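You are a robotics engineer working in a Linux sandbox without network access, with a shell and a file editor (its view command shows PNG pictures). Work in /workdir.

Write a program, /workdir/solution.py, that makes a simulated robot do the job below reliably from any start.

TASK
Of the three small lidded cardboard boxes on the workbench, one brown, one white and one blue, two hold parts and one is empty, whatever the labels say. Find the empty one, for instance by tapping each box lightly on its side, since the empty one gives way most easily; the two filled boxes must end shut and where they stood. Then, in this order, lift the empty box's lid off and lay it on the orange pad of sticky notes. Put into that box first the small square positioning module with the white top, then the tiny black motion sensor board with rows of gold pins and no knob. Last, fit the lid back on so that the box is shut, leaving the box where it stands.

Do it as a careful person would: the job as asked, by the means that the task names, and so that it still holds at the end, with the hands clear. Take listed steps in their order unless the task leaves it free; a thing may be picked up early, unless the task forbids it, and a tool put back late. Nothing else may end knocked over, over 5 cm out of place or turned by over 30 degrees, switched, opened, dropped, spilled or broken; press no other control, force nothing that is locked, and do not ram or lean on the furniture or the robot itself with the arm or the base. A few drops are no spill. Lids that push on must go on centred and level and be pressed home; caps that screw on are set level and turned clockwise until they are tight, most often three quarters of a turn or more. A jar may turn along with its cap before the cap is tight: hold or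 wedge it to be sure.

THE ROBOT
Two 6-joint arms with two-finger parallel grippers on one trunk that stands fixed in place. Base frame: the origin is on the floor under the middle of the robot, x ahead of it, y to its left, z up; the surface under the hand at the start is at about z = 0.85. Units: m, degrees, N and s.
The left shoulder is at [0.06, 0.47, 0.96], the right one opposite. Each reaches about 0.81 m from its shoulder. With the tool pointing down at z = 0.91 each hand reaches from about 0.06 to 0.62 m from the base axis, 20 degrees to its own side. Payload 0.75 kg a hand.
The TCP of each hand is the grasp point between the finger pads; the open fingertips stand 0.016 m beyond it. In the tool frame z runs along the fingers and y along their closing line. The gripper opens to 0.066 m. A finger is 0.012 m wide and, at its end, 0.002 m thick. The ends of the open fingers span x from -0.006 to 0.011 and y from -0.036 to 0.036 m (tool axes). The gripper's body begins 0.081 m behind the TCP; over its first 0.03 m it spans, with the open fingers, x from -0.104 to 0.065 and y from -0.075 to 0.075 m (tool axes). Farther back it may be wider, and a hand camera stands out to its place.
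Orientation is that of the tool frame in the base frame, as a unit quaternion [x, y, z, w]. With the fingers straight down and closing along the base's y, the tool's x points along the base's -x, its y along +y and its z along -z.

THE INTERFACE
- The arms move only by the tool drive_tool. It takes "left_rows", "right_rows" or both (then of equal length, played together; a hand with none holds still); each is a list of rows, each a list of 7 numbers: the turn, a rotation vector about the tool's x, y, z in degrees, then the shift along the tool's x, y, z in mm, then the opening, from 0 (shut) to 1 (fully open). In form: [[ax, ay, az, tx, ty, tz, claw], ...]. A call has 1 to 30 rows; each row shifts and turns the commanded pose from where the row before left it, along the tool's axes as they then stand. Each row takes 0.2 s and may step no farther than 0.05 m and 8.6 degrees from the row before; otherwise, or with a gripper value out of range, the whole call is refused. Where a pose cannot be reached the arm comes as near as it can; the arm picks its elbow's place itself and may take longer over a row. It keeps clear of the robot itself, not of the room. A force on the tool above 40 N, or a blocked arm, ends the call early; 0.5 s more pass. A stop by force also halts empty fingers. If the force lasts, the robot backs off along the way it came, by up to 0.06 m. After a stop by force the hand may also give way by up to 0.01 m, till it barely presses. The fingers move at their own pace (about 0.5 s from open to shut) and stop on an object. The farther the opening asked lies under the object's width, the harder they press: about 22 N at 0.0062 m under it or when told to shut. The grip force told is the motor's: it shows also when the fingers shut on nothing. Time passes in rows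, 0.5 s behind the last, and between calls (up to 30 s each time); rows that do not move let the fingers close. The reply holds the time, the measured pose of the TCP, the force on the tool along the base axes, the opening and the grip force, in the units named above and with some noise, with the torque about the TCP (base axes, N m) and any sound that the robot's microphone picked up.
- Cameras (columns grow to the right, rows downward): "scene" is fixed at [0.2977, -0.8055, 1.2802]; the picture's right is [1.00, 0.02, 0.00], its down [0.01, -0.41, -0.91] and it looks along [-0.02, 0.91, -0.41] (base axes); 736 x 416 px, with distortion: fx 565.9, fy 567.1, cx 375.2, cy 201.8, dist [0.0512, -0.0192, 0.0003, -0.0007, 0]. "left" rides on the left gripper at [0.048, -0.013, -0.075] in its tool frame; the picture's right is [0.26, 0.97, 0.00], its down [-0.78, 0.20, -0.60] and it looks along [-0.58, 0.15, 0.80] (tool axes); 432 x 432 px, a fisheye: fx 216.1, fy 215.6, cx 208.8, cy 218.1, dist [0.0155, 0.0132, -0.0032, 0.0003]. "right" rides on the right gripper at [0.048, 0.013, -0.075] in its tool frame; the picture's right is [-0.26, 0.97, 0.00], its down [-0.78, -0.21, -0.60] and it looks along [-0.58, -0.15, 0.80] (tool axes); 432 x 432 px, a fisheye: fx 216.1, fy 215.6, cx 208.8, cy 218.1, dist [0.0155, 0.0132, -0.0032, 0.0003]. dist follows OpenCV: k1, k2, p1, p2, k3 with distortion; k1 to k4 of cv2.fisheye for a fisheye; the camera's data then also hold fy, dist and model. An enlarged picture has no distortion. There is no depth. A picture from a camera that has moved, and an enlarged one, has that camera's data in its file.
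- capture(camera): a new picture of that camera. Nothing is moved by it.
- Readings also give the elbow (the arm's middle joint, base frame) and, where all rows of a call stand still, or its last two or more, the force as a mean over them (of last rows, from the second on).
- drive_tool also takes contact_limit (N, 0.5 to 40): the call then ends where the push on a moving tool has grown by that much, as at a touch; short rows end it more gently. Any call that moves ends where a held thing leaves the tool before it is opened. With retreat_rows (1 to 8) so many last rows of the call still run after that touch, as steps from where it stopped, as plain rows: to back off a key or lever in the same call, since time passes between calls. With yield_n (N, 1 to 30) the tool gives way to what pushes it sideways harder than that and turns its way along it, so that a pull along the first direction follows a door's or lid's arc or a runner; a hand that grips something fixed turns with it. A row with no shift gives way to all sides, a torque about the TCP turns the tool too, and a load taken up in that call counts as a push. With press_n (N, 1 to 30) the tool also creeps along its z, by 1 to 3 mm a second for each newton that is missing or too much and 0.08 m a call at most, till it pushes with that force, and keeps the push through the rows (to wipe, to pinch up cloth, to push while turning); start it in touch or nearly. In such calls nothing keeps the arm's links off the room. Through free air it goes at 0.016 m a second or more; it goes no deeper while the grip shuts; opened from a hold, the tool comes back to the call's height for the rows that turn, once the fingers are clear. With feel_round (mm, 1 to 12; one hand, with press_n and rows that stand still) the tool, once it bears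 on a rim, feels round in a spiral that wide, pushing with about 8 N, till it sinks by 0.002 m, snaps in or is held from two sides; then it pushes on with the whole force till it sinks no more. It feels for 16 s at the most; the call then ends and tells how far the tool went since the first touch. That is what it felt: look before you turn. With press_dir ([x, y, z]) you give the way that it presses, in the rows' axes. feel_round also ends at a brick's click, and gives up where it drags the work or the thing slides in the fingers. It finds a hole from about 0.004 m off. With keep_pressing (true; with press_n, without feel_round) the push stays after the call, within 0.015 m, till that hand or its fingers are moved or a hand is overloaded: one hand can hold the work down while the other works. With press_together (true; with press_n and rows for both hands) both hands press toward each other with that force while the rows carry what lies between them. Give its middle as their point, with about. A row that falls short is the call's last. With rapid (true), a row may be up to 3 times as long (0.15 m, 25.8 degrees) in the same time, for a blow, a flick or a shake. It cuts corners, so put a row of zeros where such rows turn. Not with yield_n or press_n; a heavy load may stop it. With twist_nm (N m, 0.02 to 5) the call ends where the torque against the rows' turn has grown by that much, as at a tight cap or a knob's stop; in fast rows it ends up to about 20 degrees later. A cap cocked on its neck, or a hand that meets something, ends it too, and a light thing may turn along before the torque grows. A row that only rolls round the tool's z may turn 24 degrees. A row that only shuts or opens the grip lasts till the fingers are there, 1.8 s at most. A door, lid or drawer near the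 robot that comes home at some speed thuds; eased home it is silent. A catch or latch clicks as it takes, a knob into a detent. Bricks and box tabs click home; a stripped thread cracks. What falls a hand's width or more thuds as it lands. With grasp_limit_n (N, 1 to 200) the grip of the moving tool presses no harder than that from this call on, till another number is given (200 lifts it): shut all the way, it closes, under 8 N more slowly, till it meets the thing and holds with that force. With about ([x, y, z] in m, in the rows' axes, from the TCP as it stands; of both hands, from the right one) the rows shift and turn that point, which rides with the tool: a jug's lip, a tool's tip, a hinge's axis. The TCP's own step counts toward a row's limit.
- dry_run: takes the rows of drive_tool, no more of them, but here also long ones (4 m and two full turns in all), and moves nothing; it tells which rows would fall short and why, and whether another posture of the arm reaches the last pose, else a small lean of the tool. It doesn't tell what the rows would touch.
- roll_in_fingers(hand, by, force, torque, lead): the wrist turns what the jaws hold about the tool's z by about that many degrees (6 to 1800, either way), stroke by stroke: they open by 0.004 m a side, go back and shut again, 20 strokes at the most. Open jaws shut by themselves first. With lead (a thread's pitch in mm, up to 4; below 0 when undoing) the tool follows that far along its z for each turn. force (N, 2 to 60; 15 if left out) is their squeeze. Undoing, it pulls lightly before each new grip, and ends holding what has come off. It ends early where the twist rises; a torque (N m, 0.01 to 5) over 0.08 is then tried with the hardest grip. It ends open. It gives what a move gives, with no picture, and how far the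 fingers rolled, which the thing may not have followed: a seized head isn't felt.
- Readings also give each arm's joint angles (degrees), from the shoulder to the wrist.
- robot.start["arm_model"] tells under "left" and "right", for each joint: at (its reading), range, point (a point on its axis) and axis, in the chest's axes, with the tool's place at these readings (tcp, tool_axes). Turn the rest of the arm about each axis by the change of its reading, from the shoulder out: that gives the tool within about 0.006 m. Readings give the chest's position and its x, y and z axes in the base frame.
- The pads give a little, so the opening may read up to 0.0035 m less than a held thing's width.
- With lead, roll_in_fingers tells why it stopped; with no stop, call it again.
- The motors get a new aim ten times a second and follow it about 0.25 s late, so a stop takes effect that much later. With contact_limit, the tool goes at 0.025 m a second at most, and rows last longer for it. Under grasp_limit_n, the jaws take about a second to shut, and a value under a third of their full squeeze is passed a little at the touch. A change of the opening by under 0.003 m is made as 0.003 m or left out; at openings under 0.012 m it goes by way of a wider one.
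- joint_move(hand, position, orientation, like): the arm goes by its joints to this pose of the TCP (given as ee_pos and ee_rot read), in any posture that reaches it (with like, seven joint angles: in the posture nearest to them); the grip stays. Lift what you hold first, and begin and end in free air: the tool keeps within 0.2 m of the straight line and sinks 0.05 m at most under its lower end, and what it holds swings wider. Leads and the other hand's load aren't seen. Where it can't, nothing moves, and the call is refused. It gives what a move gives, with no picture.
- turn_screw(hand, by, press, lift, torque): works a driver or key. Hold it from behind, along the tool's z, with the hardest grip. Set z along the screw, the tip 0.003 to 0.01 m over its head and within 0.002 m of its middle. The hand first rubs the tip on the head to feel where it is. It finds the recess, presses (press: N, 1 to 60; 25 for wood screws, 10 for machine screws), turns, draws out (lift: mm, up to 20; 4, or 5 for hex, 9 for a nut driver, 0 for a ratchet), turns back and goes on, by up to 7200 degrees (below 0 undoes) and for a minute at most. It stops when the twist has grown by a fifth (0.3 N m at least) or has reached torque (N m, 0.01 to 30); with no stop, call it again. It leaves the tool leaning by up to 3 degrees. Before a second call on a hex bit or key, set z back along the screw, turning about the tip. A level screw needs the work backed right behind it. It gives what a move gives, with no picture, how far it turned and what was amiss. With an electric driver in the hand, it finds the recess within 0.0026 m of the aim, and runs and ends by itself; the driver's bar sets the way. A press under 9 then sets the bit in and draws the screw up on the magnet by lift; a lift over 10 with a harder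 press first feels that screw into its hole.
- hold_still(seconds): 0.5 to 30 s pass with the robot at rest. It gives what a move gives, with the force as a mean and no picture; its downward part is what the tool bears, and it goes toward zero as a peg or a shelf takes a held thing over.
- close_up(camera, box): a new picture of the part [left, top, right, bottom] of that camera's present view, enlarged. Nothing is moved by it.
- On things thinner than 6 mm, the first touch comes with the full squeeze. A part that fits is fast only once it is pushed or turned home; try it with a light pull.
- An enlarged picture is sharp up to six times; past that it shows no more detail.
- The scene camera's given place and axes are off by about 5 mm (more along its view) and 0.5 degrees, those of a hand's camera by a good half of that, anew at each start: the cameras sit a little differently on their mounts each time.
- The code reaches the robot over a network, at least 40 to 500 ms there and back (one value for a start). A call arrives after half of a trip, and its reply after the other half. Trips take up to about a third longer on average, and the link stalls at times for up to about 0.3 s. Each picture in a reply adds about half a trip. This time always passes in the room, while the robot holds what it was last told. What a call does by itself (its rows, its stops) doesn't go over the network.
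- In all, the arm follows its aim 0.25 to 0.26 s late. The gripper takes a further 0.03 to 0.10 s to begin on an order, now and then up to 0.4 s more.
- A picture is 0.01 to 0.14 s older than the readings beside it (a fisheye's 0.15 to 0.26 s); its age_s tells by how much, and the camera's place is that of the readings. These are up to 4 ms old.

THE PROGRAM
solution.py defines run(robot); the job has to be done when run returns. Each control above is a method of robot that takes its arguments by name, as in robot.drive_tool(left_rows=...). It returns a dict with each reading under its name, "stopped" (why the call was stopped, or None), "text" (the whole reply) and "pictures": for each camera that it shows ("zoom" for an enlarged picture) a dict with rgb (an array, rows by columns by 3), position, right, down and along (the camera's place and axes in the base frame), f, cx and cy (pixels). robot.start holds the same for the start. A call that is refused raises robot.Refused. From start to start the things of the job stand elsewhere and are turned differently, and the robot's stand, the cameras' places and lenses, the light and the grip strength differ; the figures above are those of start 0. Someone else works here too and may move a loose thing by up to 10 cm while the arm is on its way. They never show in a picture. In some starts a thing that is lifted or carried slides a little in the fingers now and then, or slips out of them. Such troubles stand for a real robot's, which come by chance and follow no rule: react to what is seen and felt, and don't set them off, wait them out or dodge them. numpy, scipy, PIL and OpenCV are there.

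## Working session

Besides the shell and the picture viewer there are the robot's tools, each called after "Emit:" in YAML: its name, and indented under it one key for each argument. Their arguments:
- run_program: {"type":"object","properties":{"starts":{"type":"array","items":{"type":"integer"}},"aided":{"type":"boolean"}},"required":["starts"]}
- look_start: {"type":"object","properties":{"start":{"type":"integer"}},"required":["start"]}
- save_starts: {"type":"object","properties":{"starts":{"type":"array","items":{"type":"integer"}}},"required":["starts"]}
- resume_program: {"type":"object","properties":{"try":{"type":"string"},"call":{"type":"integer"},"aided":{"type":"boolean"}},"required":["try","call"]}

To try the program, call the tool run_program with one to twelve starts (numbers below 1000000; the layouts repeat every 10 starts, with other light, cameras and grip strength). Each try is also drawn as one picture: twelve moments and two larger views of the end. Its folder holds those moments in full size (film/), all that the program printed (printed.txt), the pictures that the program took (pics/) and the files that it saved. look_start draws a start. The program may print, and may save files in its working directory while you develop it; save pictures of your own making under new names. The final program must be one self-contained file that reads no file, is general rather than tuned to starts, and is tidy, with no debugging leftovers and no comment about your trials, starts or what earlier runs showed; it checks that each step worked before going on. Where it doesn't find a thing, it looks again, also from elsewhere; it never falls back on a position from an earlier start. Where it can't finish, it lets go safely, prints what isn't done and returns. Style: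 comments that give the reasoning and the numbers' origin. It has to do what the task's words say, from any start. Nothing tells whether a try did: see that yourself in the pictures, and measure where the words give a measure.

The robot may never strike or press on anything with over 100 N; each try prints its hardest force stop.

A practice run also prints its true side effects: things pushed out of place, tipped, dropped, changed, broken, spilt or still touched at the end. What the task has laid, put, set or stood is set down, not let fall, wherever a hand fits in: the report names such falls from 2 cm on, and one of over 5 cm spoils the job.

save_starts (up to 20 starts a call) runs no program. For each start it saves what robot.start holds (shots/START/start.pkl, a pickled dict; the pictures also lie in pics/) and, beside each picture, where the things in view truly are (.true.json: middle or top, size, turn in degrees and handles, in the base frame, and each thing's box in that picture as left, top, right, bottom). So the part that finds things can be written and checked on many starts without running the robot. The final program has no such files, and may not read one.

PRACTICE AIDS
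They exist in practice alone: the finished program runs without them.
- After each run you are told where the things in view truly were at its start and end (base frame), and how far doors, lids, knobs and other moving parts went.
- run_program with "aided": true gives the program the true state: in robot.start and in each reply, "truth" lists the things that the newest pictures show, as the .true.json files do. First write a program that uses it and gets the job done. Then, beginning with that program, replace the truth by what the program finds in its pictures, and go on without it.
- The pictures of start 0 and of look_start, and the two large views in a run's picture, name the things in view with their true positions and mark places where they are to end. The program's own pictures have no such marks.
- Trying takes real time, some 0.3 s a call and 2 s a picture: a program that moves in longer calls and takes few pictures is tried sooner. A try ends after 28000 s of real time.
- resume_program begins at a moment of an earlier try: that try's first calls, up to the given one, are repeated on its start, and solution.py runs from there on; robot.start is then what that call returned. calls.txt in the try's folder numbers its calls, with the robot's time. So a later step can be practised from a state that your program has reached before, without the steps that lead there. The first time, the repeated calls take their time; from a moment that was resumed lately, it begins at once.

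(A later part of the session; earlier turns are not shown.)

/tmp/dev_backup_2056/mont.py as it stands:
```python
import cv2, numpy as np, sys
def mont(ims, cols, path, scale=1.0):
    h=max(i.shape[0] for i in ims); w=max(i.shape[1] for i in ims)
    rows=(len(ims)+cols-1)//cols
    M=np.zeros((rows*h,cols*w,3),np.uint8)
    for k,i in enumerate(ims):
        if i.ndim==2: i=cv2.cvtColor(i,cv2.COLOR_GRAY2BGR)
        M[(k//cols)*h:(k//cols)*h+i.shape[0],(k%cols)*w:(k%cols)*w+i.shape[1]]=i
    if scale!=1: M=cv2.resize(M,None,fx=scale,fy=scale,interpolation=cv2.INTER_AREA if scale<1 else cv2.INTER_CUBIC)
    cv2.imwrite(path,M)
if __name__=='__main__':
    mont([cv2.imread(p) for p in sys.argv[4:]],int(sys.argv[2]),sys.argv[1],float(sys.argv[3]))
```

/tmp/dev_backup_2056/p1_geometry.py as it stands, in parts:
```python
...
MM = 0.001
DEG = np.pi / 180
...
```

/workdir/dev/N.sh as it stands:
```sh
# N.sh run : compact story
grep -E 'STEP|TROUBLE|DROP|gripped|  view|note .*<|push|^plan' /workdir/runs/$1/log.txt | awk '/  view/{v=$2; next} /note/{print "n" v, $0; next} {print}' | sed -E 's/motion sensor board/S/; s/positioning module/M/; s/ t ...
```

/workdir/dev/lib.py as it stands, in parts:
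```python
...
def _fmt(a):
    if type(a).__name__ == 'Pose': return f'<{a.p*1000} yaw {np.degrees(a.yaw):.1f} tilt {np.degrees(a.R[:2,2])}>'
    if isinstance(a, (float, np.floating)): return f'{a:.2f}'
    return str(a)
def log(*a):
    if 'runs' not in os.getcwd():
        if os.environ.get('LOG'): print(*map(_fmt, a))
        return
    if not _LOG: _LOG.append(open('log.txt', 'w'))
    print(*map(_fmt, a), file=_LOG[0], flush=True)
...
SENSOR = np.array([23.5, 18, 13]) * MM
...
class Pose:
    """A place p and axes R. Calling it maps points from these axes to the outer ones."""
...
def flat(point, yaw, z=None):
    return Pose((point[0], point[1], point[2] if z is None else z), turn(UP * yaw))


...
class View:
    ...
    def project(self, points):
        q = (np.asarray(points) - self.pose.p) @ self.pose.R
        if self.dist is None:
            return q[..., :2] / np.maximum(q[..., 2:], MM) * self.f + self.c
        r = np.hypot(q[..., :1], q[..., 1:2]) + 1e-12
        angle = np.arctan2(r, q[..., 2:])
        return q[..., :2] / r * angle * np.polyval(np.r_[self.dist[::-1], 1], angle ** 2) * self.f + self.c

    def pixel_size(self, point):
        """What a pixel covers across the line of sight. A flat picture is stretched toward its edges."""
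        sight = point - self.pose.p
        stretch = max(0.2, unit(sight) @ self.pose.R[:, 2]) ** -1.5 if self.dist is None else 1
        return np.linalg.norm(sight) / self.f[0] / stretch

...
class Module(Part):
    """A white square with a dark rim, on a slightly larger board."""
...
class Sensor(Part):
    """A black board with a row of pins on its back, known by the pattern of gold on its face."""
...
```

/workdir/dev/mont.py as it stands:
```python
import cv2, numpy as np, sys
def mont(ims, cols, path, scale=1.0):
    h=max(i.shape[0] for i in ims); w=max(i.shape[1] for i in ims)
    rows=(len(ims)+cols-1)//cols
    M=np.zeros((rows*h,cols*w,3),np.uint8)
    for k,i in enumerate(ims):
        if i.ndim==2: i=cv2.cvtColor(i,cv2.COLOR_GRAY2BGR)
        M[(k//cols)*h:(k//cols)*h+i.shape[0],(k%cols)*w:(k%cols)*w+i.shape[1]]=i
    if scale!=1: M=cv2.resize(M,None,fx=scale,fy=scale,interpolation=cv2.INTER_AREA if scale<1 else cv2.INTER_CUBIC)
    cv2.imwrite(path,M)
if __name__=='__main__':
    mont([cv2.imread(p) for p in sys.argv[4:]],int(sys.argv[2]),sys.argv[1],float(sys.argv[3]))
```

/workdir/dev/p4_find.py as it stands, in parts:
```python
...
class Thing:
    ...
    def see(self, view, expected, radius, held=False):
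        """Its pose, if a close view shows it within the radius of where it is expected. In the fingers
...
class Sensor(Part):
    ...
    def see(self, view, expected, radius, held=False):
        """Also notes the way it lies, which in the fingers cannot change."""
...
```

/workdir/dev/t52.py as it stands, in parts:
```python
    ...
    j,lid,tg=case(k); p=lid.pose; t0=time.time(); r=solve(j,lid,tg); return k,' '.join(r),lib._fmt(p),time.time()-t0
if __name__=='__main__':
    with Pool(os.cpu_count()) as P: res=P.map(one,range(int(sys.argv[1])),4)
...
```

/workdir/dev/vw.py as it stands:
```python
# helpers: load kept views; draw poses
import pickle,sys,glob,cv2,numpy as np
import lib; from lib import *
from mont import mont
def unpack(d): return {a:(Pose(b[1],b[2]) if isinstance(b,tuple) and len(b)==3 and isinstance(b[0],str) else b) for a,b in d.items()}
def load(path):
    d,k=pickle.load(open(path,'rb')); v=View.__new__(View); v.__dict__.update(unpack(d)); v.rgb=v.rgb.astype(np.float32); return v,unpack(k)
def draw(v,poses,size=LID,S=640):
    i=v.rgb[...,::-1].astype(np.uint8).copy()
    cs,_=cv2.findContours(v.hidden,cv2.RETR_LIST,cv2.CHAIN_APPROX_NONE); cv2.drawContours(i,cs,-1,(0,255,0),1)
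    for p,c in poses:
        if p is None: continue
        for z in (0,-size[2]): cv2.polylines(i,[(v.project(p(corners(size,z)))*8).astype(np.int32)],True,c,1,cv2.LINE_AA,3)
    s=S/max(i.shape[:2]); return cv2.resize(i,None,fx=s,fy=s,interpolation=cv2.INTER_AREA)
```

Emit:
run_program:
  starts: [204,205,206,208,211]

```text
start 204: the program ran to its end; ended at 1323 s after 915 calls; force stops 0; side effects: none; picture: runs/077_start204/film.png
truly, at the start (base frame, m): 
truly, at the end (base frame, m): box lid middle [0.379, 0.112, 0.869], turned -90.0 degrees; sticky notes middle [0.315, -0.007, 0.855], turned -66.0 degrees; parts box middle [0.38, 0.112, 0.861], turned -90.0 degrees; motion sensor board middle [0.385, 0.033, 0.853], turned 122.0 degrees; box lid middle [0.28, 0.271, 0.869], turned -90.0 degrees; parts box middle [0.28, 0.271, 0.861], turned -90.0 degrees; probe lead middle [0.542, 0.424, 0.857]; brass tip cleaner middle [0.56, -0.61, 0.863], turned -90.0 degrees; soldering iron middle [0.629, -0.525, 0.891], turned 0.0 degrees; probe lead middle [0.61, 0.395, 0.86]; box lid middle [0.25, 0.111, 0.869], turned -90.0 degrees; parts box middle [0.25, 0.111, 0.861], turned -90.0 degrees; header board middle [0.63, -0.395, 0.858], turned -90.0 degrees; iron cord middle [0.552, -0.682, 0.857]; solder spool middle [0.57, -0.705, 0.888], turned to -0.0 degrees (shut 0.0, open 360.0); test probe middle [0.615, 0.265, 0.857], turned -90.0 degrees
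truly, parts that move: solder spool turns from 0 (shut) to 360 (open) degrees: -0 at the start, -0 to -0 on the way, -0 at the end; encoder knob turns from 0 (shut) to 360 (open) degrees: 0 at the start, 0 to 0 on the way, 0 at the end; meter dial turns from -60 (shut) to 60 (open) degrees: -60 at the start, -60 to -60 on the way, -60 at the end; servo tester switch turns from -12 (shut) to 12 (open) degrees: -12 at the start, -12 to -12 on the way, -12 at the end; servo tester dial turns from -90 (shut) to 90 (open) degrees: 0 at the start, 0 to 0 on the way, 0 at the end; servo horn turns from 0 (shut) to 90 (open) degrees: -0 at the start, -0 to -0 on the way, -0 at the end; plus contact spring slides from 0 (shut) to 2 (open) mm: -0 at the start, -0 to -0 on the way, -0 at the end; hot plate switch turns from -12 (shut) to 12 (open) degrees: -12 at the start, -12 to -12 on the way, -12 at the end
The white box is empty.
FAILED put_in motion sensor board not found: motion sensor board

start 205: the program ran to its end; ended at 1577 s after 864 calls; force stops 0; side effects: parts box lid was pushed out of place; picture: runs/077_start205/film.png
truly, at the start (base frame, m): box lid middle [0.38, -0.055, 0.869], turned -90.0 degrees; sticky notes middle [0.239, -0.156, 0.855], turned -21.0 degrees; positioning module middle [0.329, 0.006, 0.853], turned 70.0 degrees; parts box middle [0.38, -0.055, 0.861], turned -90.0 degrees; motion sensor board middle [0.421, -0.284, 0.856], turned -56.0 degrees; box lid middle [0.28, 0.105, 0.869], turned -90.0 degrees; parts box middle [0.28, 0.105, 0.861], turned -90.0 degrees; box lid middle [0.25, -0.055, 0.869], turned -90.0 degrees; parts box middle [0.25, -0.055, 0.861], turned -90.0 degrees; encoder knob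 middle [0.509, 0.019, 0.875], turned to 0.0 degrees (shut 0.0, open 360.0); black lead middle [0.499, -0.033, 0.864]; rotary encoder middle [0.513, 0.019, 0.859], turned -87.0 degrees; protective film middle [0.513, 0.062, 0.86], turned -88.0 degrees; display module middle [0.513, 0.066, 0.854], turned -88.0 degrees; red lead middle [0.503, 0.145, 0.865]; charger board middle [0.516, 0.04, 0.854], turned -89.0 degrees
truly, at the end (base frame, m): box lid middle [0.381, -0.059, 0.869], turned -89.0 degrees; sticky notes middle [0.231, -0.17, 0.855], turned -39.0 degrees; positioning module middle [0.38, -0.048, 0.855], turned 0.0 degrees; parts box middle [0.381, -0.058, 0.861], turned -89.0 degrees; motion sensor board middle [0.38, -0.073, 0.858], turned -88.0 degrees; probe lead middle [0.542, 0.524, 0.857]; brass tip cleaner middle [0.56, -0.51, 0.863], turned -90.0 degrees; solder wire middle [0.538, -0.602, 0.876]; iron cord middle [0.552, -0.582, 0.857]; solder spool middle [0.57, -0.605, 0.888], turned to -0.0 degrees (shut 0.0, open 360.0); soldering iron middle [0.629, -0.425, 0.891], turned 0.0 degrees; solder reel stand middle [0.57, -0.605, 0.874], turned -90.0 degrees; box lid middle [0.28, 0.105, 0.869], turned -90.0 degrees; test probe middle [0.615, 0.365, 0.857], turned -90.0 degrees; parts box middle [0.28, 0.105, 0.861], turned -90.0 degrees; parts box middle [0.252, -0.086, 0.861], turned -72.0 degrees
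truly, parts that move: encoder knob turns from 0 (shut) to 360 (open) degrees: 0 at the start, 0 to 0 on the way, 0 at the end; servo tester switch turns from -12 (shut) to 12 (open) degrees: -12 at the start, -12 to -12 on the way, -12 at the end; servo tester dial turns from -90 (shut) to 90 (open) degrees: 0 at the start, 0 to 0 on the way, 0 at the end; solder spool turns from 0 (shut) to 360 (open) degrees: -0 at the start, -0 to -0 on the way, -0 at the end
The white box is empty.

start 206: the program ran to its end; ended at 1382 s after 932 calls; force stops 0; side effects: none; picture: runs/077_start206/film.png
truly, at the start (base frame, m): box lid middle [0.38, 0.191, 0.869], turned -90.0 degrees; sticky notes middle [0.305, 0.008, 0.855], turned -172.0 degrees; positioning module middle [0.421, 0.283, 0.853], turned -79.0 degrees; parts box middle [0.38, 0.191, 0.861], turned -90.0 degrees; motion sensor board middle [0.407, 0.111, 0.856], turned 137.0 degrees; box lid middle [0.25, 0.191, 0.869], turned -90.0 degrees; parts box middle [0.25, 0.191, 0.861], turned -90.0 degrees; encoder knob middle [0.509, -0.031, 0.875], turned to 0.0 degrees (shut 0.0, open 360.0); black lead middle [0.499, -0.083, 0.864]; box lid middle [0.28, 0.351, 0.869], turned -90.0 degrees; rotary encoder middle [0.513, -0.031, 0.859], turned -87.0 degrees; protective film middle [0.513, 0.012, 0.86], turned -88.0 degrees; display module middle [0.513, 0.016, 0.854], turned -88.0 degrees; red lead middle [0.503, 0.095, 0.865]; charger board middle [0.516, -0.01, 0.854], turned -89.0 degrees; parts box middle [0.28, 0.351, 0.861], turned -90.0 degrees
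truly, at the end (base frame, m): box lid middle [0.373, 0.182, 0.869], turned -93.0 degrees; sticky notes middle [0.305, 0.008, 0.855], turned -172.0 degrees; parts box middle [0.373, 0.182, 0.861], turned -93.0 degrees; motion sensor board middle [0.427, 0.176, 0.858], turned 69.0 degrees; box lid middle [0.28, 0.351, 0.869], turned -90.0 degrees; parts box middle [0.28, 0.351, 0.861], turned -90.0 degrees; box lid middle [0.25, 0.191, 0.869], turned -90.0 degrees; parts box middle [0.25, 0.191, 0.861], turned -90.0 degrees; probe lead middle [0.542, 0.474, 0.857]; brass tip cleaner middle [0.56, -0.56, 0.863], turned -90.0 degrees; soldering iron middle [0.629, -0.475, 0.891], turned 0.0 degrees; probe lead middle [0.61, 0.445, 0.86]; iron cord middle [0.551, -0.632, 0.857]; solder spool middle [0.57, -0.655, 0.888], turned to -0.0 degrees (shut 0.0, open 360.0); solder reel stand middle [0.57, -0.655, 0.874], turned -90.0 degrees; test probe middle [0.615, 0.315, 0.857], turned -90.0 degrees
truly, parts that move: encoder knob turns from 0 (shut) to 360 (open) degrees: 0 at the start, 0 to 0 on the way, 0 at the end; meter dial turns from -60 (shut) to 60 (open) degrees: -60 at the start, -60 to -60 on the way, -60 at the end; servo tester switch turns from -12 (shut) to 12 (open) degrees: -12 at the start, -12 to -12 on the way, -12 at the end; servo tester dial turns from -90 (shut) to 90 (open) degrees: 0 at the start, 0 to 0 on the way, 0 at the end; solder spool turns from 0 (shut) to 360 (open) degrees: -0 at the start, -0 to -0 on the way, -0 at the end; minus contact spring slides from 0 (shut) to 2 (open) mm: -0 at the start, -0 to -0 on the way, -0 at the end; hot plate switch turns from -12 (shut) to 12 (open) degrees: -12 at the start, -12 to -12 on the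 way, -12 at the end; station switch turns from -12 (shut) to 12 (open) degrees: -12 at the start, -12 to -12 on the way, -12 at the end
The white box is empty.
FAILED put_in motion sensor board not found: motion sensor board

start 208: the program ran to its end; ended at 1304 s after 898 calls; force stops 0; side effects: none; picture: runs/077_start208/film.png
truly, at the start (base frame, m): 
truly, at the end (base frame, m): box lid middle [0.377, 0.198, 0.869], turned -102.0 degrees; sticky notes middle [0.293, 0.091, 0.855], turned -40.0 degrees; positioning module middle [0.378, 0.188, 0.855], turned 73.0 degrees; parts box middle [0.377, 0.198, 0.861], turned -102.0 degrees; motion sensor board middle [0.42, 0.2, 0.859], turned -102.0 degrees; box lid middle [0.28, 0.355, 0.869], turned -90.0 degrees; parts box middle [0.28, 0.355, 0.861], turned -90.0 degrees; box lid middle [0.25, 0.195, 0.869], turned -90.0 degrees; parts box middle [0.25, 0.195, 0.861], turned -90.0 degrees; probe lead middle [0.542, 0.474, 0.857]; brass tip cleaner middle [0.56, -0.56, 0.863], turned -90.0 degrees; solder wire middle [0.538, -0.652, 0.876]; soldering iron middle [0.629, -0.475, 0.891], turned 0.0 degrees; iron cord middle [0.551, -0.632, 0.857]; probe lead middle [0.61, 0.445, 0.86]; solder spool middle [0.57, -0.655, 0.888], turned to -0.0 degrees (shut 0.0, open 360.0)
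truly, parts that move: solder spool turns from 0 (shut) to 360 (open) degrees: -0 at the start, -0 to -0 on the way, -0 at the end; encoder knob turns from 0 (shut) to 360 (open) degrees: 0 at the start, 0 to 0 on the way, 0 at the end; servo tester switch turns from -12 (shut) to 12 (open) degrees: -12 at the start, -12 to -12 on the way, -12 at the end; servo tester dial turns from -90 (shut) to 90 (open) degrees: 0 at the start, 0 to 0 on the way, 0 at the end; meter dial turns from -60 (shut) to 60 (open) degrees: -60 at the start, -60 to -60 on the way, -60 at the end; minus contact spring slides from 0 (shut) to 2 (open) mm: -0 at the start, -0 to -0 on the way, -0 at the end; hot plate switch turns from -12 (shut) to 12 (open) degrees: -12 at the start, -12 to -12 on the way, -12 at the end; servo horn turns from 0 (shut) to 90 (open) degrees: -0 at the start, -0 to -0 on the way, -0 at the end
The white box is empty.
FAILED put_in motion sensor board not found: motion sensor board

start 211: the program ran to its end; ended at 2688 s after 1519 calls; force stops 0; side effects: none; picture: runs/077_start211/film.png
truly, at the start (base frame, m): box lid middle [0.38, 0.039, 0.869], turned -90.0 degrees; sticky notes middle [0.293, -0.118, 0.855], turned 144.0 degrees; positioning module middle [0.432, 0.132, 0.853], turned -139.0 degrees; parts box middle [0.38, 0.039, 0.861], turned -90.0 degrees; motion sensor board middle [0.378, -0.123, 0.856], turned 39.0 degrees; box lid middle [0.25, 0.039, 0.869], turned -90.0 degrees; parts box middle [0.25, 0.039, 0.861], turned -90.0 degrees; box lid middle [0.28, 0.199, 0.869], turned -90.0 degrees; parts box middle [0.28, 0.199, 0.861], turned -90.0 degrees; red lead middle [0.503, 0.095, 0.865]; black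 lead middle [0.499, -0.083, 0.864]; display module middle [0.513, 0.016, 0.854], turned -88.0 degrees; protective film middle [0.513, 0.012, 0.86], turned -88.0 degrees; encoder knob middle [0.509, -0.031, 0.875], turned to 0.0 degrees (shut 0.0, open 360.0); charger board middle [0.516, -0.01, 0.854], turned -89.0 degrees; rotary encoder middle [0.513, -0.031, 0.859], turned -87.0 degrees
truly, at the end (base frame, m): box lid middle [0.38, 0.039, 0.869], turned -90.0 degrees; sticky notes middle [0.293, -0.118, 0.855], turned 144.0 degrees; positioning module middle [0.411, 0.169, 0.853], turned -156.0 degrees; parts box middle [0.381, 0.039, 0.861], turned -90.0 degrees; motion sensor board middle [0.427, 0.038, 0.853], turned 68.0 degrees; box lid middle [0.28, 0.199, 0.869], turned -90.0 degrees; parts box middle [0.28, 0.199, 0.861], turned -90.0 degrees; probe lead middle [0.542, 0.474, 0.857]; brass tip cleaner middle [0.56, -0.56, 0.863], turned -90.0 degrees; soldering iron middle [0.629, -0.475, 0.891], turned 0.0 degrees; iron cord middle [0.551, -0.632, 0.857]; solder spool middle [0.57, -0.655, 0.888], turned to -0.0 degrees (shut 0.0, open 360.0); solder reel stand middle [0.57, -0.655, 0.874], turned -90.0 degrees; header board middle [0.63, -0.345, 0.858], turned -90.0 degrees; servo plug middle [0.573, -0.236, 0.853], turned 0.0 degrees; iron rest middle [0.657, -0.475, 0.876], turned -90.0 degrees
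truly, parts that move: encoder knob turns from 0 (shut) to 360 (open) degrees: 0 at the start, 0 to 0 on the way, 0 at the end; meter dial turns from -60 (shut) to 60 (open) degrees: -60 at the start, -60 to -60 on the way, -60 at the end; solder spool turns from 0 (shut) to 360 (open) degrees: -0 at the start, -0 to -0 on the way, -0 at the end; plus contact spring slides from 0 (shut) to 2 (open) mm: -0 at the start, -0 to -0 on the way, -0 at the end; servo tester switch turns from -12 (shut) to 12 (open) degrees: -12 at the start, -12 to -12 on the way, -12 at the end; servo tester dial turns from -90 (shut) to 90 (open) degrees: 0 at the start, 0 to 0 on the way, 0 at the end; hot plate switch turns from -12 (shut) to 12 (open) degrees: -12 at the start, -12 to -12 on the way, -12 at the end
The white box is empty.
FAILED after 10 put_in positioning module
FAILED put_in motion sensor board not found: motion sensor board
```

```bash
cd /workdir/dev; cp final_075.py ../solution.py; cd ../runs; for r in 077_*; do echo == $r; grep -n -E "^DROP|^push|^TROUBLE" $r/log.txt | grep -v "test drop" | sed -E 's/positioning //; s/motion //; s/ tilt \[[^]]*\]//g; s/stopped in row.*//' | cut -c1-125; done
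```

```text
== 077_start204
224:DROP white lid <[320.4 140.8 895.1] yaw -99.2>
304:DROP white lid <[324.1  87.8 893.7] yaw -137.4>
335:push white lid left <[306.6  68.  853.3] yaw -12.8> <[323.9 144.1 853.3] yaw -12.8>
357:TROUBLE the fingers had no room at the white lid, so it was pushed clear
509:DROP module <[393.  107.7 898.5] yaw -178.9>
594:DROP module <[379.1 101.7 895.1] yaw -179.6>
660:DROP sensor board <[351.9  53.  899.1] yaw -10.4>
1704:TROUBLE not found: sensor board
1766:DROP white lid <[379.7  72.2 896.3] yaw 89.6>
1797:push white lid left <[438.1 119.8 853.3] yaw 0.2> <[438.2  96.8 853.3] yaw 0.2>
1819:TROUBLE the fingers had no room at the white lid, so it was pushed clear
1885:DROP white lid <[322.2 151.9 898.8] yaw -90.6>
== 077_start205
608:DROP white lid <[308.7 -15.8 895. ] yaw -89.4>
693:push white lid left <[291.6  32.3 853. ] yaw -162.3> <[333.6 -99.2 853. ] yaw -161.9>
720:TROUBLE the fingers had no room at the white lid, so it was pushed clear
780:DROP white lid <[304.5 -66.6 894.9] yaw -110.0>
926:TROUBLE the module is not where it was expected
987:DROP module <[377.6 -50.2 894. ] yaw 0.7>
1086:TROUBLE the module is not where it was expected
1131:TROUBLE the right arm was stopped: 
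1232:DROP module <[378.8 -51.7 888.8] yaw -179.2>
1300:DROP sensor board <[425.2 -63.3 901.6] yaw -178.9>
1340:push sensor board right <[420.4 -80.4 853. ] yaw 158.6> <[428.8 -59.  853. ] yaw 158.6>
1367:TROUBLE the fingers had no room at the sensor board, so it was pushed clear
1499:DROP sensor board <[418.2 -62.6 898.5] yaw -178.7>
1668:DROP white lid <[ 234.1 -164.5  901. ] yaw -127.5>
2215:DROP white lid <[311.4 -19.7 897.7] yaw -87.8>
2292:TROUBLE the left hand stays 5 mm off its aim
== 077_start206
515:DROP white lid <[423.3 156.9 895.2] yaw 91.0>
585:DROP white lid <[439.5 147.3 898.4] yaw 90.8>
853:push white lid left <[429.2 227.4 853. ] yaw -178.2> <[433.6  89.5 853. ] yaw -178.2>
880:TROUBLE the fingers had no room at the white lid, so it was pushed clear
1037:DROP module <[371.5 169.9 893.8] yaw -2.1>
1168:DROP module <[307.1 178.1 900.1] yaw -2.1>
1301:TROUBLE the sensor board is not where it was expected
1387:DROP sensor board <[374.4 192.3 896. ] yaw 177.6>
2378:TROUBLE not found: sensor board
2446:DROP white lid <[432.5 133.4 898.5] yaw 88.0>
2531:DROP white lid <[370.9 139.9 901.3] yaw 86.7>
== 077_start208
602:DROP white lid <[442.7 153.7 895. ] yaw 89.4>
981:push white lid left <[488.3 183.1 853. ] yaw 135.1> <[436.8 131.4 853. ] yaw 135.1>
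1004:TROUBLE the fingers had no room at the white lid, so it was pushed clear
1090:DROP white lid <[428.1 150.5 895. ] yaw 79.5>
1301:DROP module <[375.2 211.1 895.8] yaw 168.3>
1391:DROP module <[327.4 204.3 899.1] yaw -12.2>
1434:TROUBLE the sensor board is not where it was expected
1488:DROP sensor board <[327.8 202.6 900.1] yaw -11.9>
1571:DROP sensor board <[414.7 197.5 898. ] yaw 167.9>
2562:TROUBLE not found: sensor board
2655:DROP white lid <[366.8 165.4 901.5] yaw 75.4>
2781:DROP white lid <[410.4 155.  896.8] yaw 75.8>
== 077_start211
518:DROP white lid <[353.2  54.7 892.9] yaw -90.2>
648:DROP white lid <[309.9 -76.5 896.1] yaw 112.1>
796:TROUBLE the left arm was stopped: 
961:TROUBLE the module is not where it was expected
2933:TROUBLE the module is not where it was expected
3093:TROUBLE the module is not where it was expected
3924:TROUBLE the module is not where it was expected
4179:TROUBLE the module is not where it was expected
4435:TROUBLE the module is not where it was expected
5262:TROUBLE the module is not where it was expected
5520:TROUBLE the module is not where it was expected
5773:TROUBLE the module is not where it was expected
5830:DROP sensor board <[422.   29.5 899. ] yaw 178.6>
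6898:TROUBLE not found: sensor board
6960:DROP white lid <[320.   -0.8 897.7] yaw 88.6>
7031:DROP white lid <[313.4   0.  896.2] yaw 89.7>
```

```bash
cd /workdir/runs; sed -n '940,3100p' 077_start211/log.txt | grep -E "STEP|TROUBLE|^plan|note positioning module <|view .*look|module rim" | cut -c1-140 | awk '{k=$1$2$3; if(k==p&&$1=="module")next; p=k; print}' | head -40; echo; sed -n '2933,3093p' 077_start211/log.txt | grep -A60 "^plan" | grep -E "view|fit|rim" | sed 's/positioning //' | head -34
```

```text
TROUBLE the positioning module is not where it was expected
STEP put_in positioning module white box 619.40
  view 73 look white box
    module rim 1.78
    module rim 0.25
  note positioning module <[408.2 160.  845. ] yaw 21.1 tilt [ 0. -0.]> left level [ 0.5 -0.5] rise 0.28
plan positioning module 1.20 left <[408.2 160.  839.8] yaw 21.1 tilt [-0.  0.]> 48.73
  view 190 look positioning module
TROUBLE the positioning module is not where it was expected
STEP put_in positioning module white box 952.20
  view 197 look white box
    module rim 0.49
  note positioning module <[422.4 184.2 825.2] yaw 19.9 tilt [0. 0.]> left level [ 0.5 -0.6] rise 0.61
plan positioning module 1.05 left <[422.4 184.2 820. ] yaw -160.1 tilt [-0. -0.]> 74.58
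  view 200 look positioning module
TROUBLE the positioning module is not where it was expected
STEP put_in positioning module white box 1009.80

  view 200 look module
    fit module <[422.2 182.3 827.4] yaw 20.8 tilt [0. 0.]> 0.11
    fit module <[418.1 177.5 825.7] yaw 23.3 tilt [0. 0.]> 0.73
    fit module <[413.9 176.  840.6] yaw 23.7 tilt [0. 0.]> 0.60
    fit module <[418.1 177.5 825.7] yaw 23.3 tilt [0. 0.]> 0.73
    fit module <[418.1 177.5 825.7] yaw 23.3 tilt [0. 0.]> 0.73
    fit module <[420.  178.3 825.5] yaw 23.1 tilt [0. 0.]> 0.53
    fit module <[418.1 177.5 825.8] yaw 23.3 tilt [0. 0.]> 0.72
    fit module <[418.1 177.5 825.8] yaw 23.3 tilt [0. 0.]> 0.73
    fit module <[418.1 177.5 825.8] yaw 23.3 tilt [0. 0.]> 0.72
    fit module <[418.1 177.5 825.8] yaw 23.3 tilt [0. 0.]> 0.72
    fit module <[418.1 177.5 825.8] yaw 23.3 tilt [0. 0.]> 0.72
    fit module <[418.1 177.5 825.7] yaw 23.2 tilt [0. 0.]> 0.73
    fit module <[411.6 174.8 846.9] yaw 22.5 tilt [0. 0.]> 0.68
    fit module <[418.1 177.5 825.7] yaw 23.2 tilt [0. 0.]> 0.73
    fit module <[412.1 173.  848. ] yaw 22.5 tilt [0. 0.]> 0.75
    fit module <[420.  178.3 825.4] yaw 23.0 tilt [0. 0.]> 0.53
  view 201 wide
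  view 202 scan module
    fit module <[410.2 172.5 856.9] yaw 9.8 tilt [0. 0.]> 0.15
    fit module <[412.2 174.6 843.7] yaw 22.5 tilt [0. 0.]> 0.48
    fit module <[411.5 174.9 846.5] yaw 22.5 tilt [0. 0.]> 0.66
    fit module <[411.5 174.9 846.5] yaw 22.5 tilt [0. 0.]> 0.66
    fit module <[412.1 173.1 847.6] yaw 22.6 tilt [0. 0.]> 0.75
    fit module <[415.2 176.7 840.4] yaw 23.4 tilt [0. 0.]> 0.36
    fit module <[412.1 174.6 844.2] yaw 22.5 tilt [0. 0.]> 0.47
    fit module <[411.5 174.9 846.4] yaw 22.5 tilt [0. 0.]> 0.67
    fit module <[411.5 174.9 846.4] yaw 22.5 tilt [0. 0.]> 0.66
    fit module <[412.1 173.1 847.5] yaw 22.6 tilt [0. 0.]> 0.75
    fit module <[415.2 176.7 840.3] yaw 23.5 tilt [0. 0.]> 0.36
    fit module <[411.5 174.9 846.6] yaw 22.5 tilt [0. 0.]> 0.66
    fit module <[410.8 175.  849.4] yaw 23.4 tilt [0. 0.]> 0.78
    fit module <[411.5 174.9 846.6] yaw 22.5 tilt [0. 0.]> 0.66
    fit module <[412.1 173.1 847.6] yaw 22.6 tilt [0. 0.]> 0.75
```

```bash
cd /workdir/dev; cat > t55.py <<'E'
from vw import *
import re
def best(run,name,p,n=2,after=0,size=SENSOR):
    out=[]
    for f in sorted(glob.glob(f'../runs/{run}/views/*_{name}*.pk'),key=lambda f:int(f.split('/')[-1].split('_')[0])):
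        k=int(f.split('/')[-1].split('_')[0])
        if k<after: continue
        v,e=load(f); uv=v.project(np.array(p)); d=np.linalg.norm(uv-216)
        if d<150: out.append((v.pixel_size(np.array(p))*(1+d/200),k,v))
    return [(k,v) for _,k,v in sorted(out,key=lambda o:o[0])[:n]]
def after(run,line):
    L=open(f'../runs/{run}/log.txt').read().split('\n')[line:]
    return int(next(l for l in L if 'view' in l).split()[1])
C=[('077_start204','scan_motion',[.385,.033,.853],660),('077_start206','scan_motion',[.427,.176,.858],1387),('077_start208','scan_motion',[.42,.2,.859],1571),('077_start211','scan_motion',[.427,.038,.853],5830)]
if __name__=='__main__':
  ims=[]
  def add(v,t):
    i=draw(v,[],S=260); cv2.putText(i,t,(3,14),0,.5,(0,0,255),1); ims.append(i)
  for run,name,p,line in C:
    for k,v in best(run,name,p,2,after(run,line)): add(v,f'{run[-3:]} {k}')
  for k in (190,200): add(load(glob.glob(f'../runs/077_start211/views/{k}_*')[0])[0],f'211 {k}')
  mont(ims,5,'m1.png')
E
python3 t55.py
```

```text
(no output)
```

View /workdir/dev/m1.png

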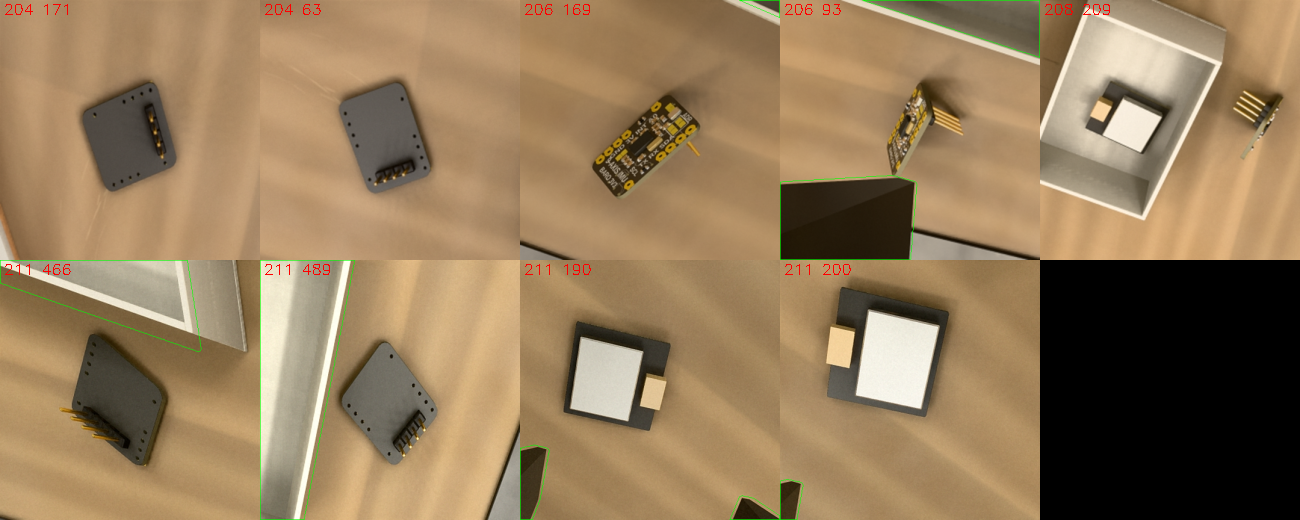

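```bash
cd /workdir/dev; cat > t56.py <<'E'
from t55 import *
for run,name,p,line in C:
    r=[]
    for k,v in best(run,name,p,6,after(run,line)):
        s=Sensor('s'); s.upset=True; e=load(glob.glob(f'../runs/{run}/views/{k:03d}_*')[0])[1]
        q=s.see(v,Pose(e['point']),30*MM); r.append((k,q and (s.lie,(q.p/MM).round().tolist())))
    print(run,p,r)
for k in (190,200):
    v,e=load(glob.glob(f'../runs/077_start211/views/{k}_*')[0]); m=Module('m'); m.upset=True
    print(k,lib._fmt(m.see(v,flat([.411,.172,.856],21*DEG),20*MM)))
E
python3 t56.py; cd ../runs; sed -n '608,2500p' 077_start205/log.txt | grep -E "STEP|TROUBLE|^plan white|^push white|DROP white|note (white lid|pad.*) <|^gripped white|^check" | sed -E 's/ (left|right) level.*//' | cut -c1-150 | head -48; ls 077_start205/film
```

```text
077_start204 [0.385, 0.033, 0.853] [(171, ('face down', [384.0, 34.0, 864.0])), (63, ('face down', [384.0, 34.0, 862.0])), (177, ('face down', [382.0, 31.0, 865.0])), (217, ('face down', [384.0, 34.0, 862.0])), (135, ('face down', [384.0, 35.0, 863.0])), (69, ('face down', [380.0, 35.0, 863.0]))]
077_start206 [0.427, 0.176, 0.858] [(169, ('on edge', [428.0, 177.0, 860.0])), (93, ('on edge', [429.0, 175.0, 863.0])), (165, None), (205, None)]
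077_start208 [0.42, 0.2, 0.859] [(209, None)]
077_start211 [0.427, 0.038, 0.853] [(466, ('face down', [421.0, 41.0, 865.0])), (489, ('face down', [423.0, 40.0, 859.0])), (454, ('face down', [423.0, 42.0, 863.0])), (537, ('face down', [422.0, 42.0, 863.0])), (382, ('face down', [424.0, 40.0, 856.0])), (495, ('face down', [418.0, 38.0, 860.0]))]
190 <[408.5 172.2 854.2] yaw 23.5 tilt [0. 0.]>
200 <[410.9 173.5 852.7] yaw 23.1 tilt [0. 0.]>
DROP white lid <[308.7 -15.8 895. ] yaw -89.4 tilt [ 0.  -0.1]>
TROUBLE test drop
STEP open_if_empty white box 271.60
  note white lid <[307.7 -18.  863.5] yaw -87.3 tilt [-6.6  1.4]>
plan white lid 180.80 right <[308.3 -18.1 857.9] yaw -87.0 tilt [6.5 1.1]> -4.48
push white lid left <[291.6  32.3 853. ] yaw -162.3 tilt [0. 0.]> <[333.6 -99.2 853. ] yaw -161.9 tilt [  7.7 -16. ]>
  note white lid <[306.5 -13.6 861.6] yaw 91.8 tilt [-6.9  0.4]>
TROUBLE the fingers had no room at the white lid, so it was pushed clear
STEP open_if_empty white box 345.30
  note white lid <[ 306.1 -133.3  859.3] yaw 45.1 tilt [-2.5 -2.9]>
plan white lid 13.14 right <[ 306.4 -133.   853.2] yaw -134.8 tilt [-1.  -0.6]> 13.04
  note white lid <[ 303.8 -129.5  859.3] yaw 43.3 tilt [-1.9 -3.1]>
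  note white lid <[ 303.3 -129.   859.9] yaw 43.0 tilt [-2.  -2.4]>
gripped white lid 47.90 <[ 1.2  0.2 -5.2] yaw -180.0 tilt [4.9 0.3]>
DROP white lid <[304.5 -66.6 894.9] yaw -110.0 tilt [-1.4 -4.4]>
TROUBLE test drop
STEP open_if_empty white box 418.60
  note white lid <[ 305.9 -119.1  861.6] yaw 49.6 tilt [-6.2  3.5]>
plan white lid 42.46 right <[ 306.5 -119.4  856.5] yaw -129.2 tilt [12.6  4.2]> 4.54
  note white lid <[ 305.4 -118.1  858.1] yaw 47.4 tilt [-5.5  5.2]>
  note white lid <[ 304.9 -118.8  859. ] yaw 47.1 tilt [-5.7  5.7]>
gripped white lid 47.90 <[-1.5  1.  -5.6] yaw 179.8 tilt [-9.8 -0.1]>
  note pad of sticky notes <[ 232.3 -172.3  858. ] yaw 50.5 tilt [0.2 0.3]>
  note pad of sticky notes <[ 232.1 -171.9  859.2] yaw 50.1 tilt [-0.8  0.4]>
  note white lid <[ 230.1 -171.7  868.7] yaw 50.5 tilt [0.6 0.2]>
check white lid <[-0.8  0.9  0.7] yaw 0.4 tilt [ 0.5 -0.4]> 1.20
  note white lid <[ 230.1 -171.7  868.7] yaw 50.5 tilt [0.6 0.2]>
STEP put_in positioning module white box 517.60
TROUBLE the positioning module is not where it was expected
STEP put_in positioning module white box 530.60
TROUBLE test drop
STEP put_in positioning module white box 602.10
TROUBLE the positioning module is not where it was expected
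STEP put_in positioning module white box 661.20
TROUBLE the right arm was stopped: stopped in row 7 (right hand): the held thing left the tool; the commanded pose is now the measured one
STEP put_in positioning module white box 718.10
TROUBLE test drop
STEP put_in positioning module white box 821.30
STEP put_in motion sensor board white box 845.50
TROUBLE test drop
STEP put_in motion sensor board white box 891.90
TROUBLE the fingers had no room at the motion sensor board, so it was pushed clear
STEP put_in motion sensor board white box 957.50
TROUBLE test drop
STEP put_in motion sensor board white box 1069.10
STEP shut white box 1173.30
plan white lid 11.44 right <[ 230.5 -171.5  861.5] yaw -129.5 tilt [0. 0.]> 7.50
  note white lid <[ 230.2 -169.8  867.6] yaw 50.9 tilt [ 0.2 -0.3]>
00_0s.png
01_54s.png
02_92s.png
03_159s.png
04_257s.png
05_360s.png
06_558s.png
07_728s.png
08_901s.png
09_1108s.png
10_1295s.png
11_1577s.png
```

```bash
cd /workdir/dev; python3 - <<'E'
import glob,cv2
from mont import mont
ims=[]
for f in sorted(glob.glob('/workdir/runs/077_start205/film/*.png')):
    if f.split('/')[-1][:2] in('04','05','06','09','10','11'):
        i=cv2.imread(f)[130:370,200:520].copy(); cv2.putText(i,f.split('/')[-1],(3,14),0,.5,(0,0,255),1); ims.append(i)
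mont(ims,3,'m1.png')
E
sed -n '2215,2400p' ../runs/077_start205/log.txt | grep -E "STEP|TROUBLE|^plan white|note white lid <|^gripped white|^check" | sed -E 's/ (left|right) level.*//' | cut -c1-130; awk '$2>255 && $2<285' ../runs/077_start205/calls.txt | tr '\n' ';'
```

```text
TROUBLE test drop
STEP shut white box 1340.10
  note white lid <[320.2 -22.5 859.3] yaw 94.5 tilt [-0.4  0.7]>
plan white lid 62.23 left <[320.3 -22.5 854.2] yaw 94.4 tilt [  1.9 -20.2]> 2.37
  note white lid <[319.8 -19.9 861.3] yaw 94.2 tilt [0.5 0.2]>
  note white lid <[320.4 -18.1 860.9] yaw 95.0 tilt [-0.1 -0. ]>
TROUBLE the left hand stays 5 mm off its aim
STEP shut white box 1419.30
plan white lid 33.02 right <[320.4 -18.1 854.8] yaw -85.0 tilt [ 0.5 -5. ]> 4.91
  note white lid <[320.2 -20.5 858.7] yaw 93.6 tilt [ 0.1 -0.6]>
  note white lid <[319.8 -20.9 859. ] yaw 93.2 tilt [-0. -0.]>
gripped white lid 47.90 <[ 0.  -0.8 -8.4] yaw -179.8 tilt [5.3 0.2]>
153 256.7 s drive_tool;154 257.7 s drive_tool;155 260.2 s drive_tool;156 261.3 s drive_tool;157 261.6 s close_up;158 265.4 s drive_tool;159 265.7 s close_up;160 268.4 s drive_tool;161 269.4 s drive_tool;162 270.5 s drive_tool;163 271.6 s drive_tool;164 274.1 s drive_tool;165 275.2 s drive_tool;166 276.2 s joint_move;167 277.7 s drive_tool;168 278.8 s drive_tool;169 280.6 s drive_tool;170 281.7 s drive_tool;
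```

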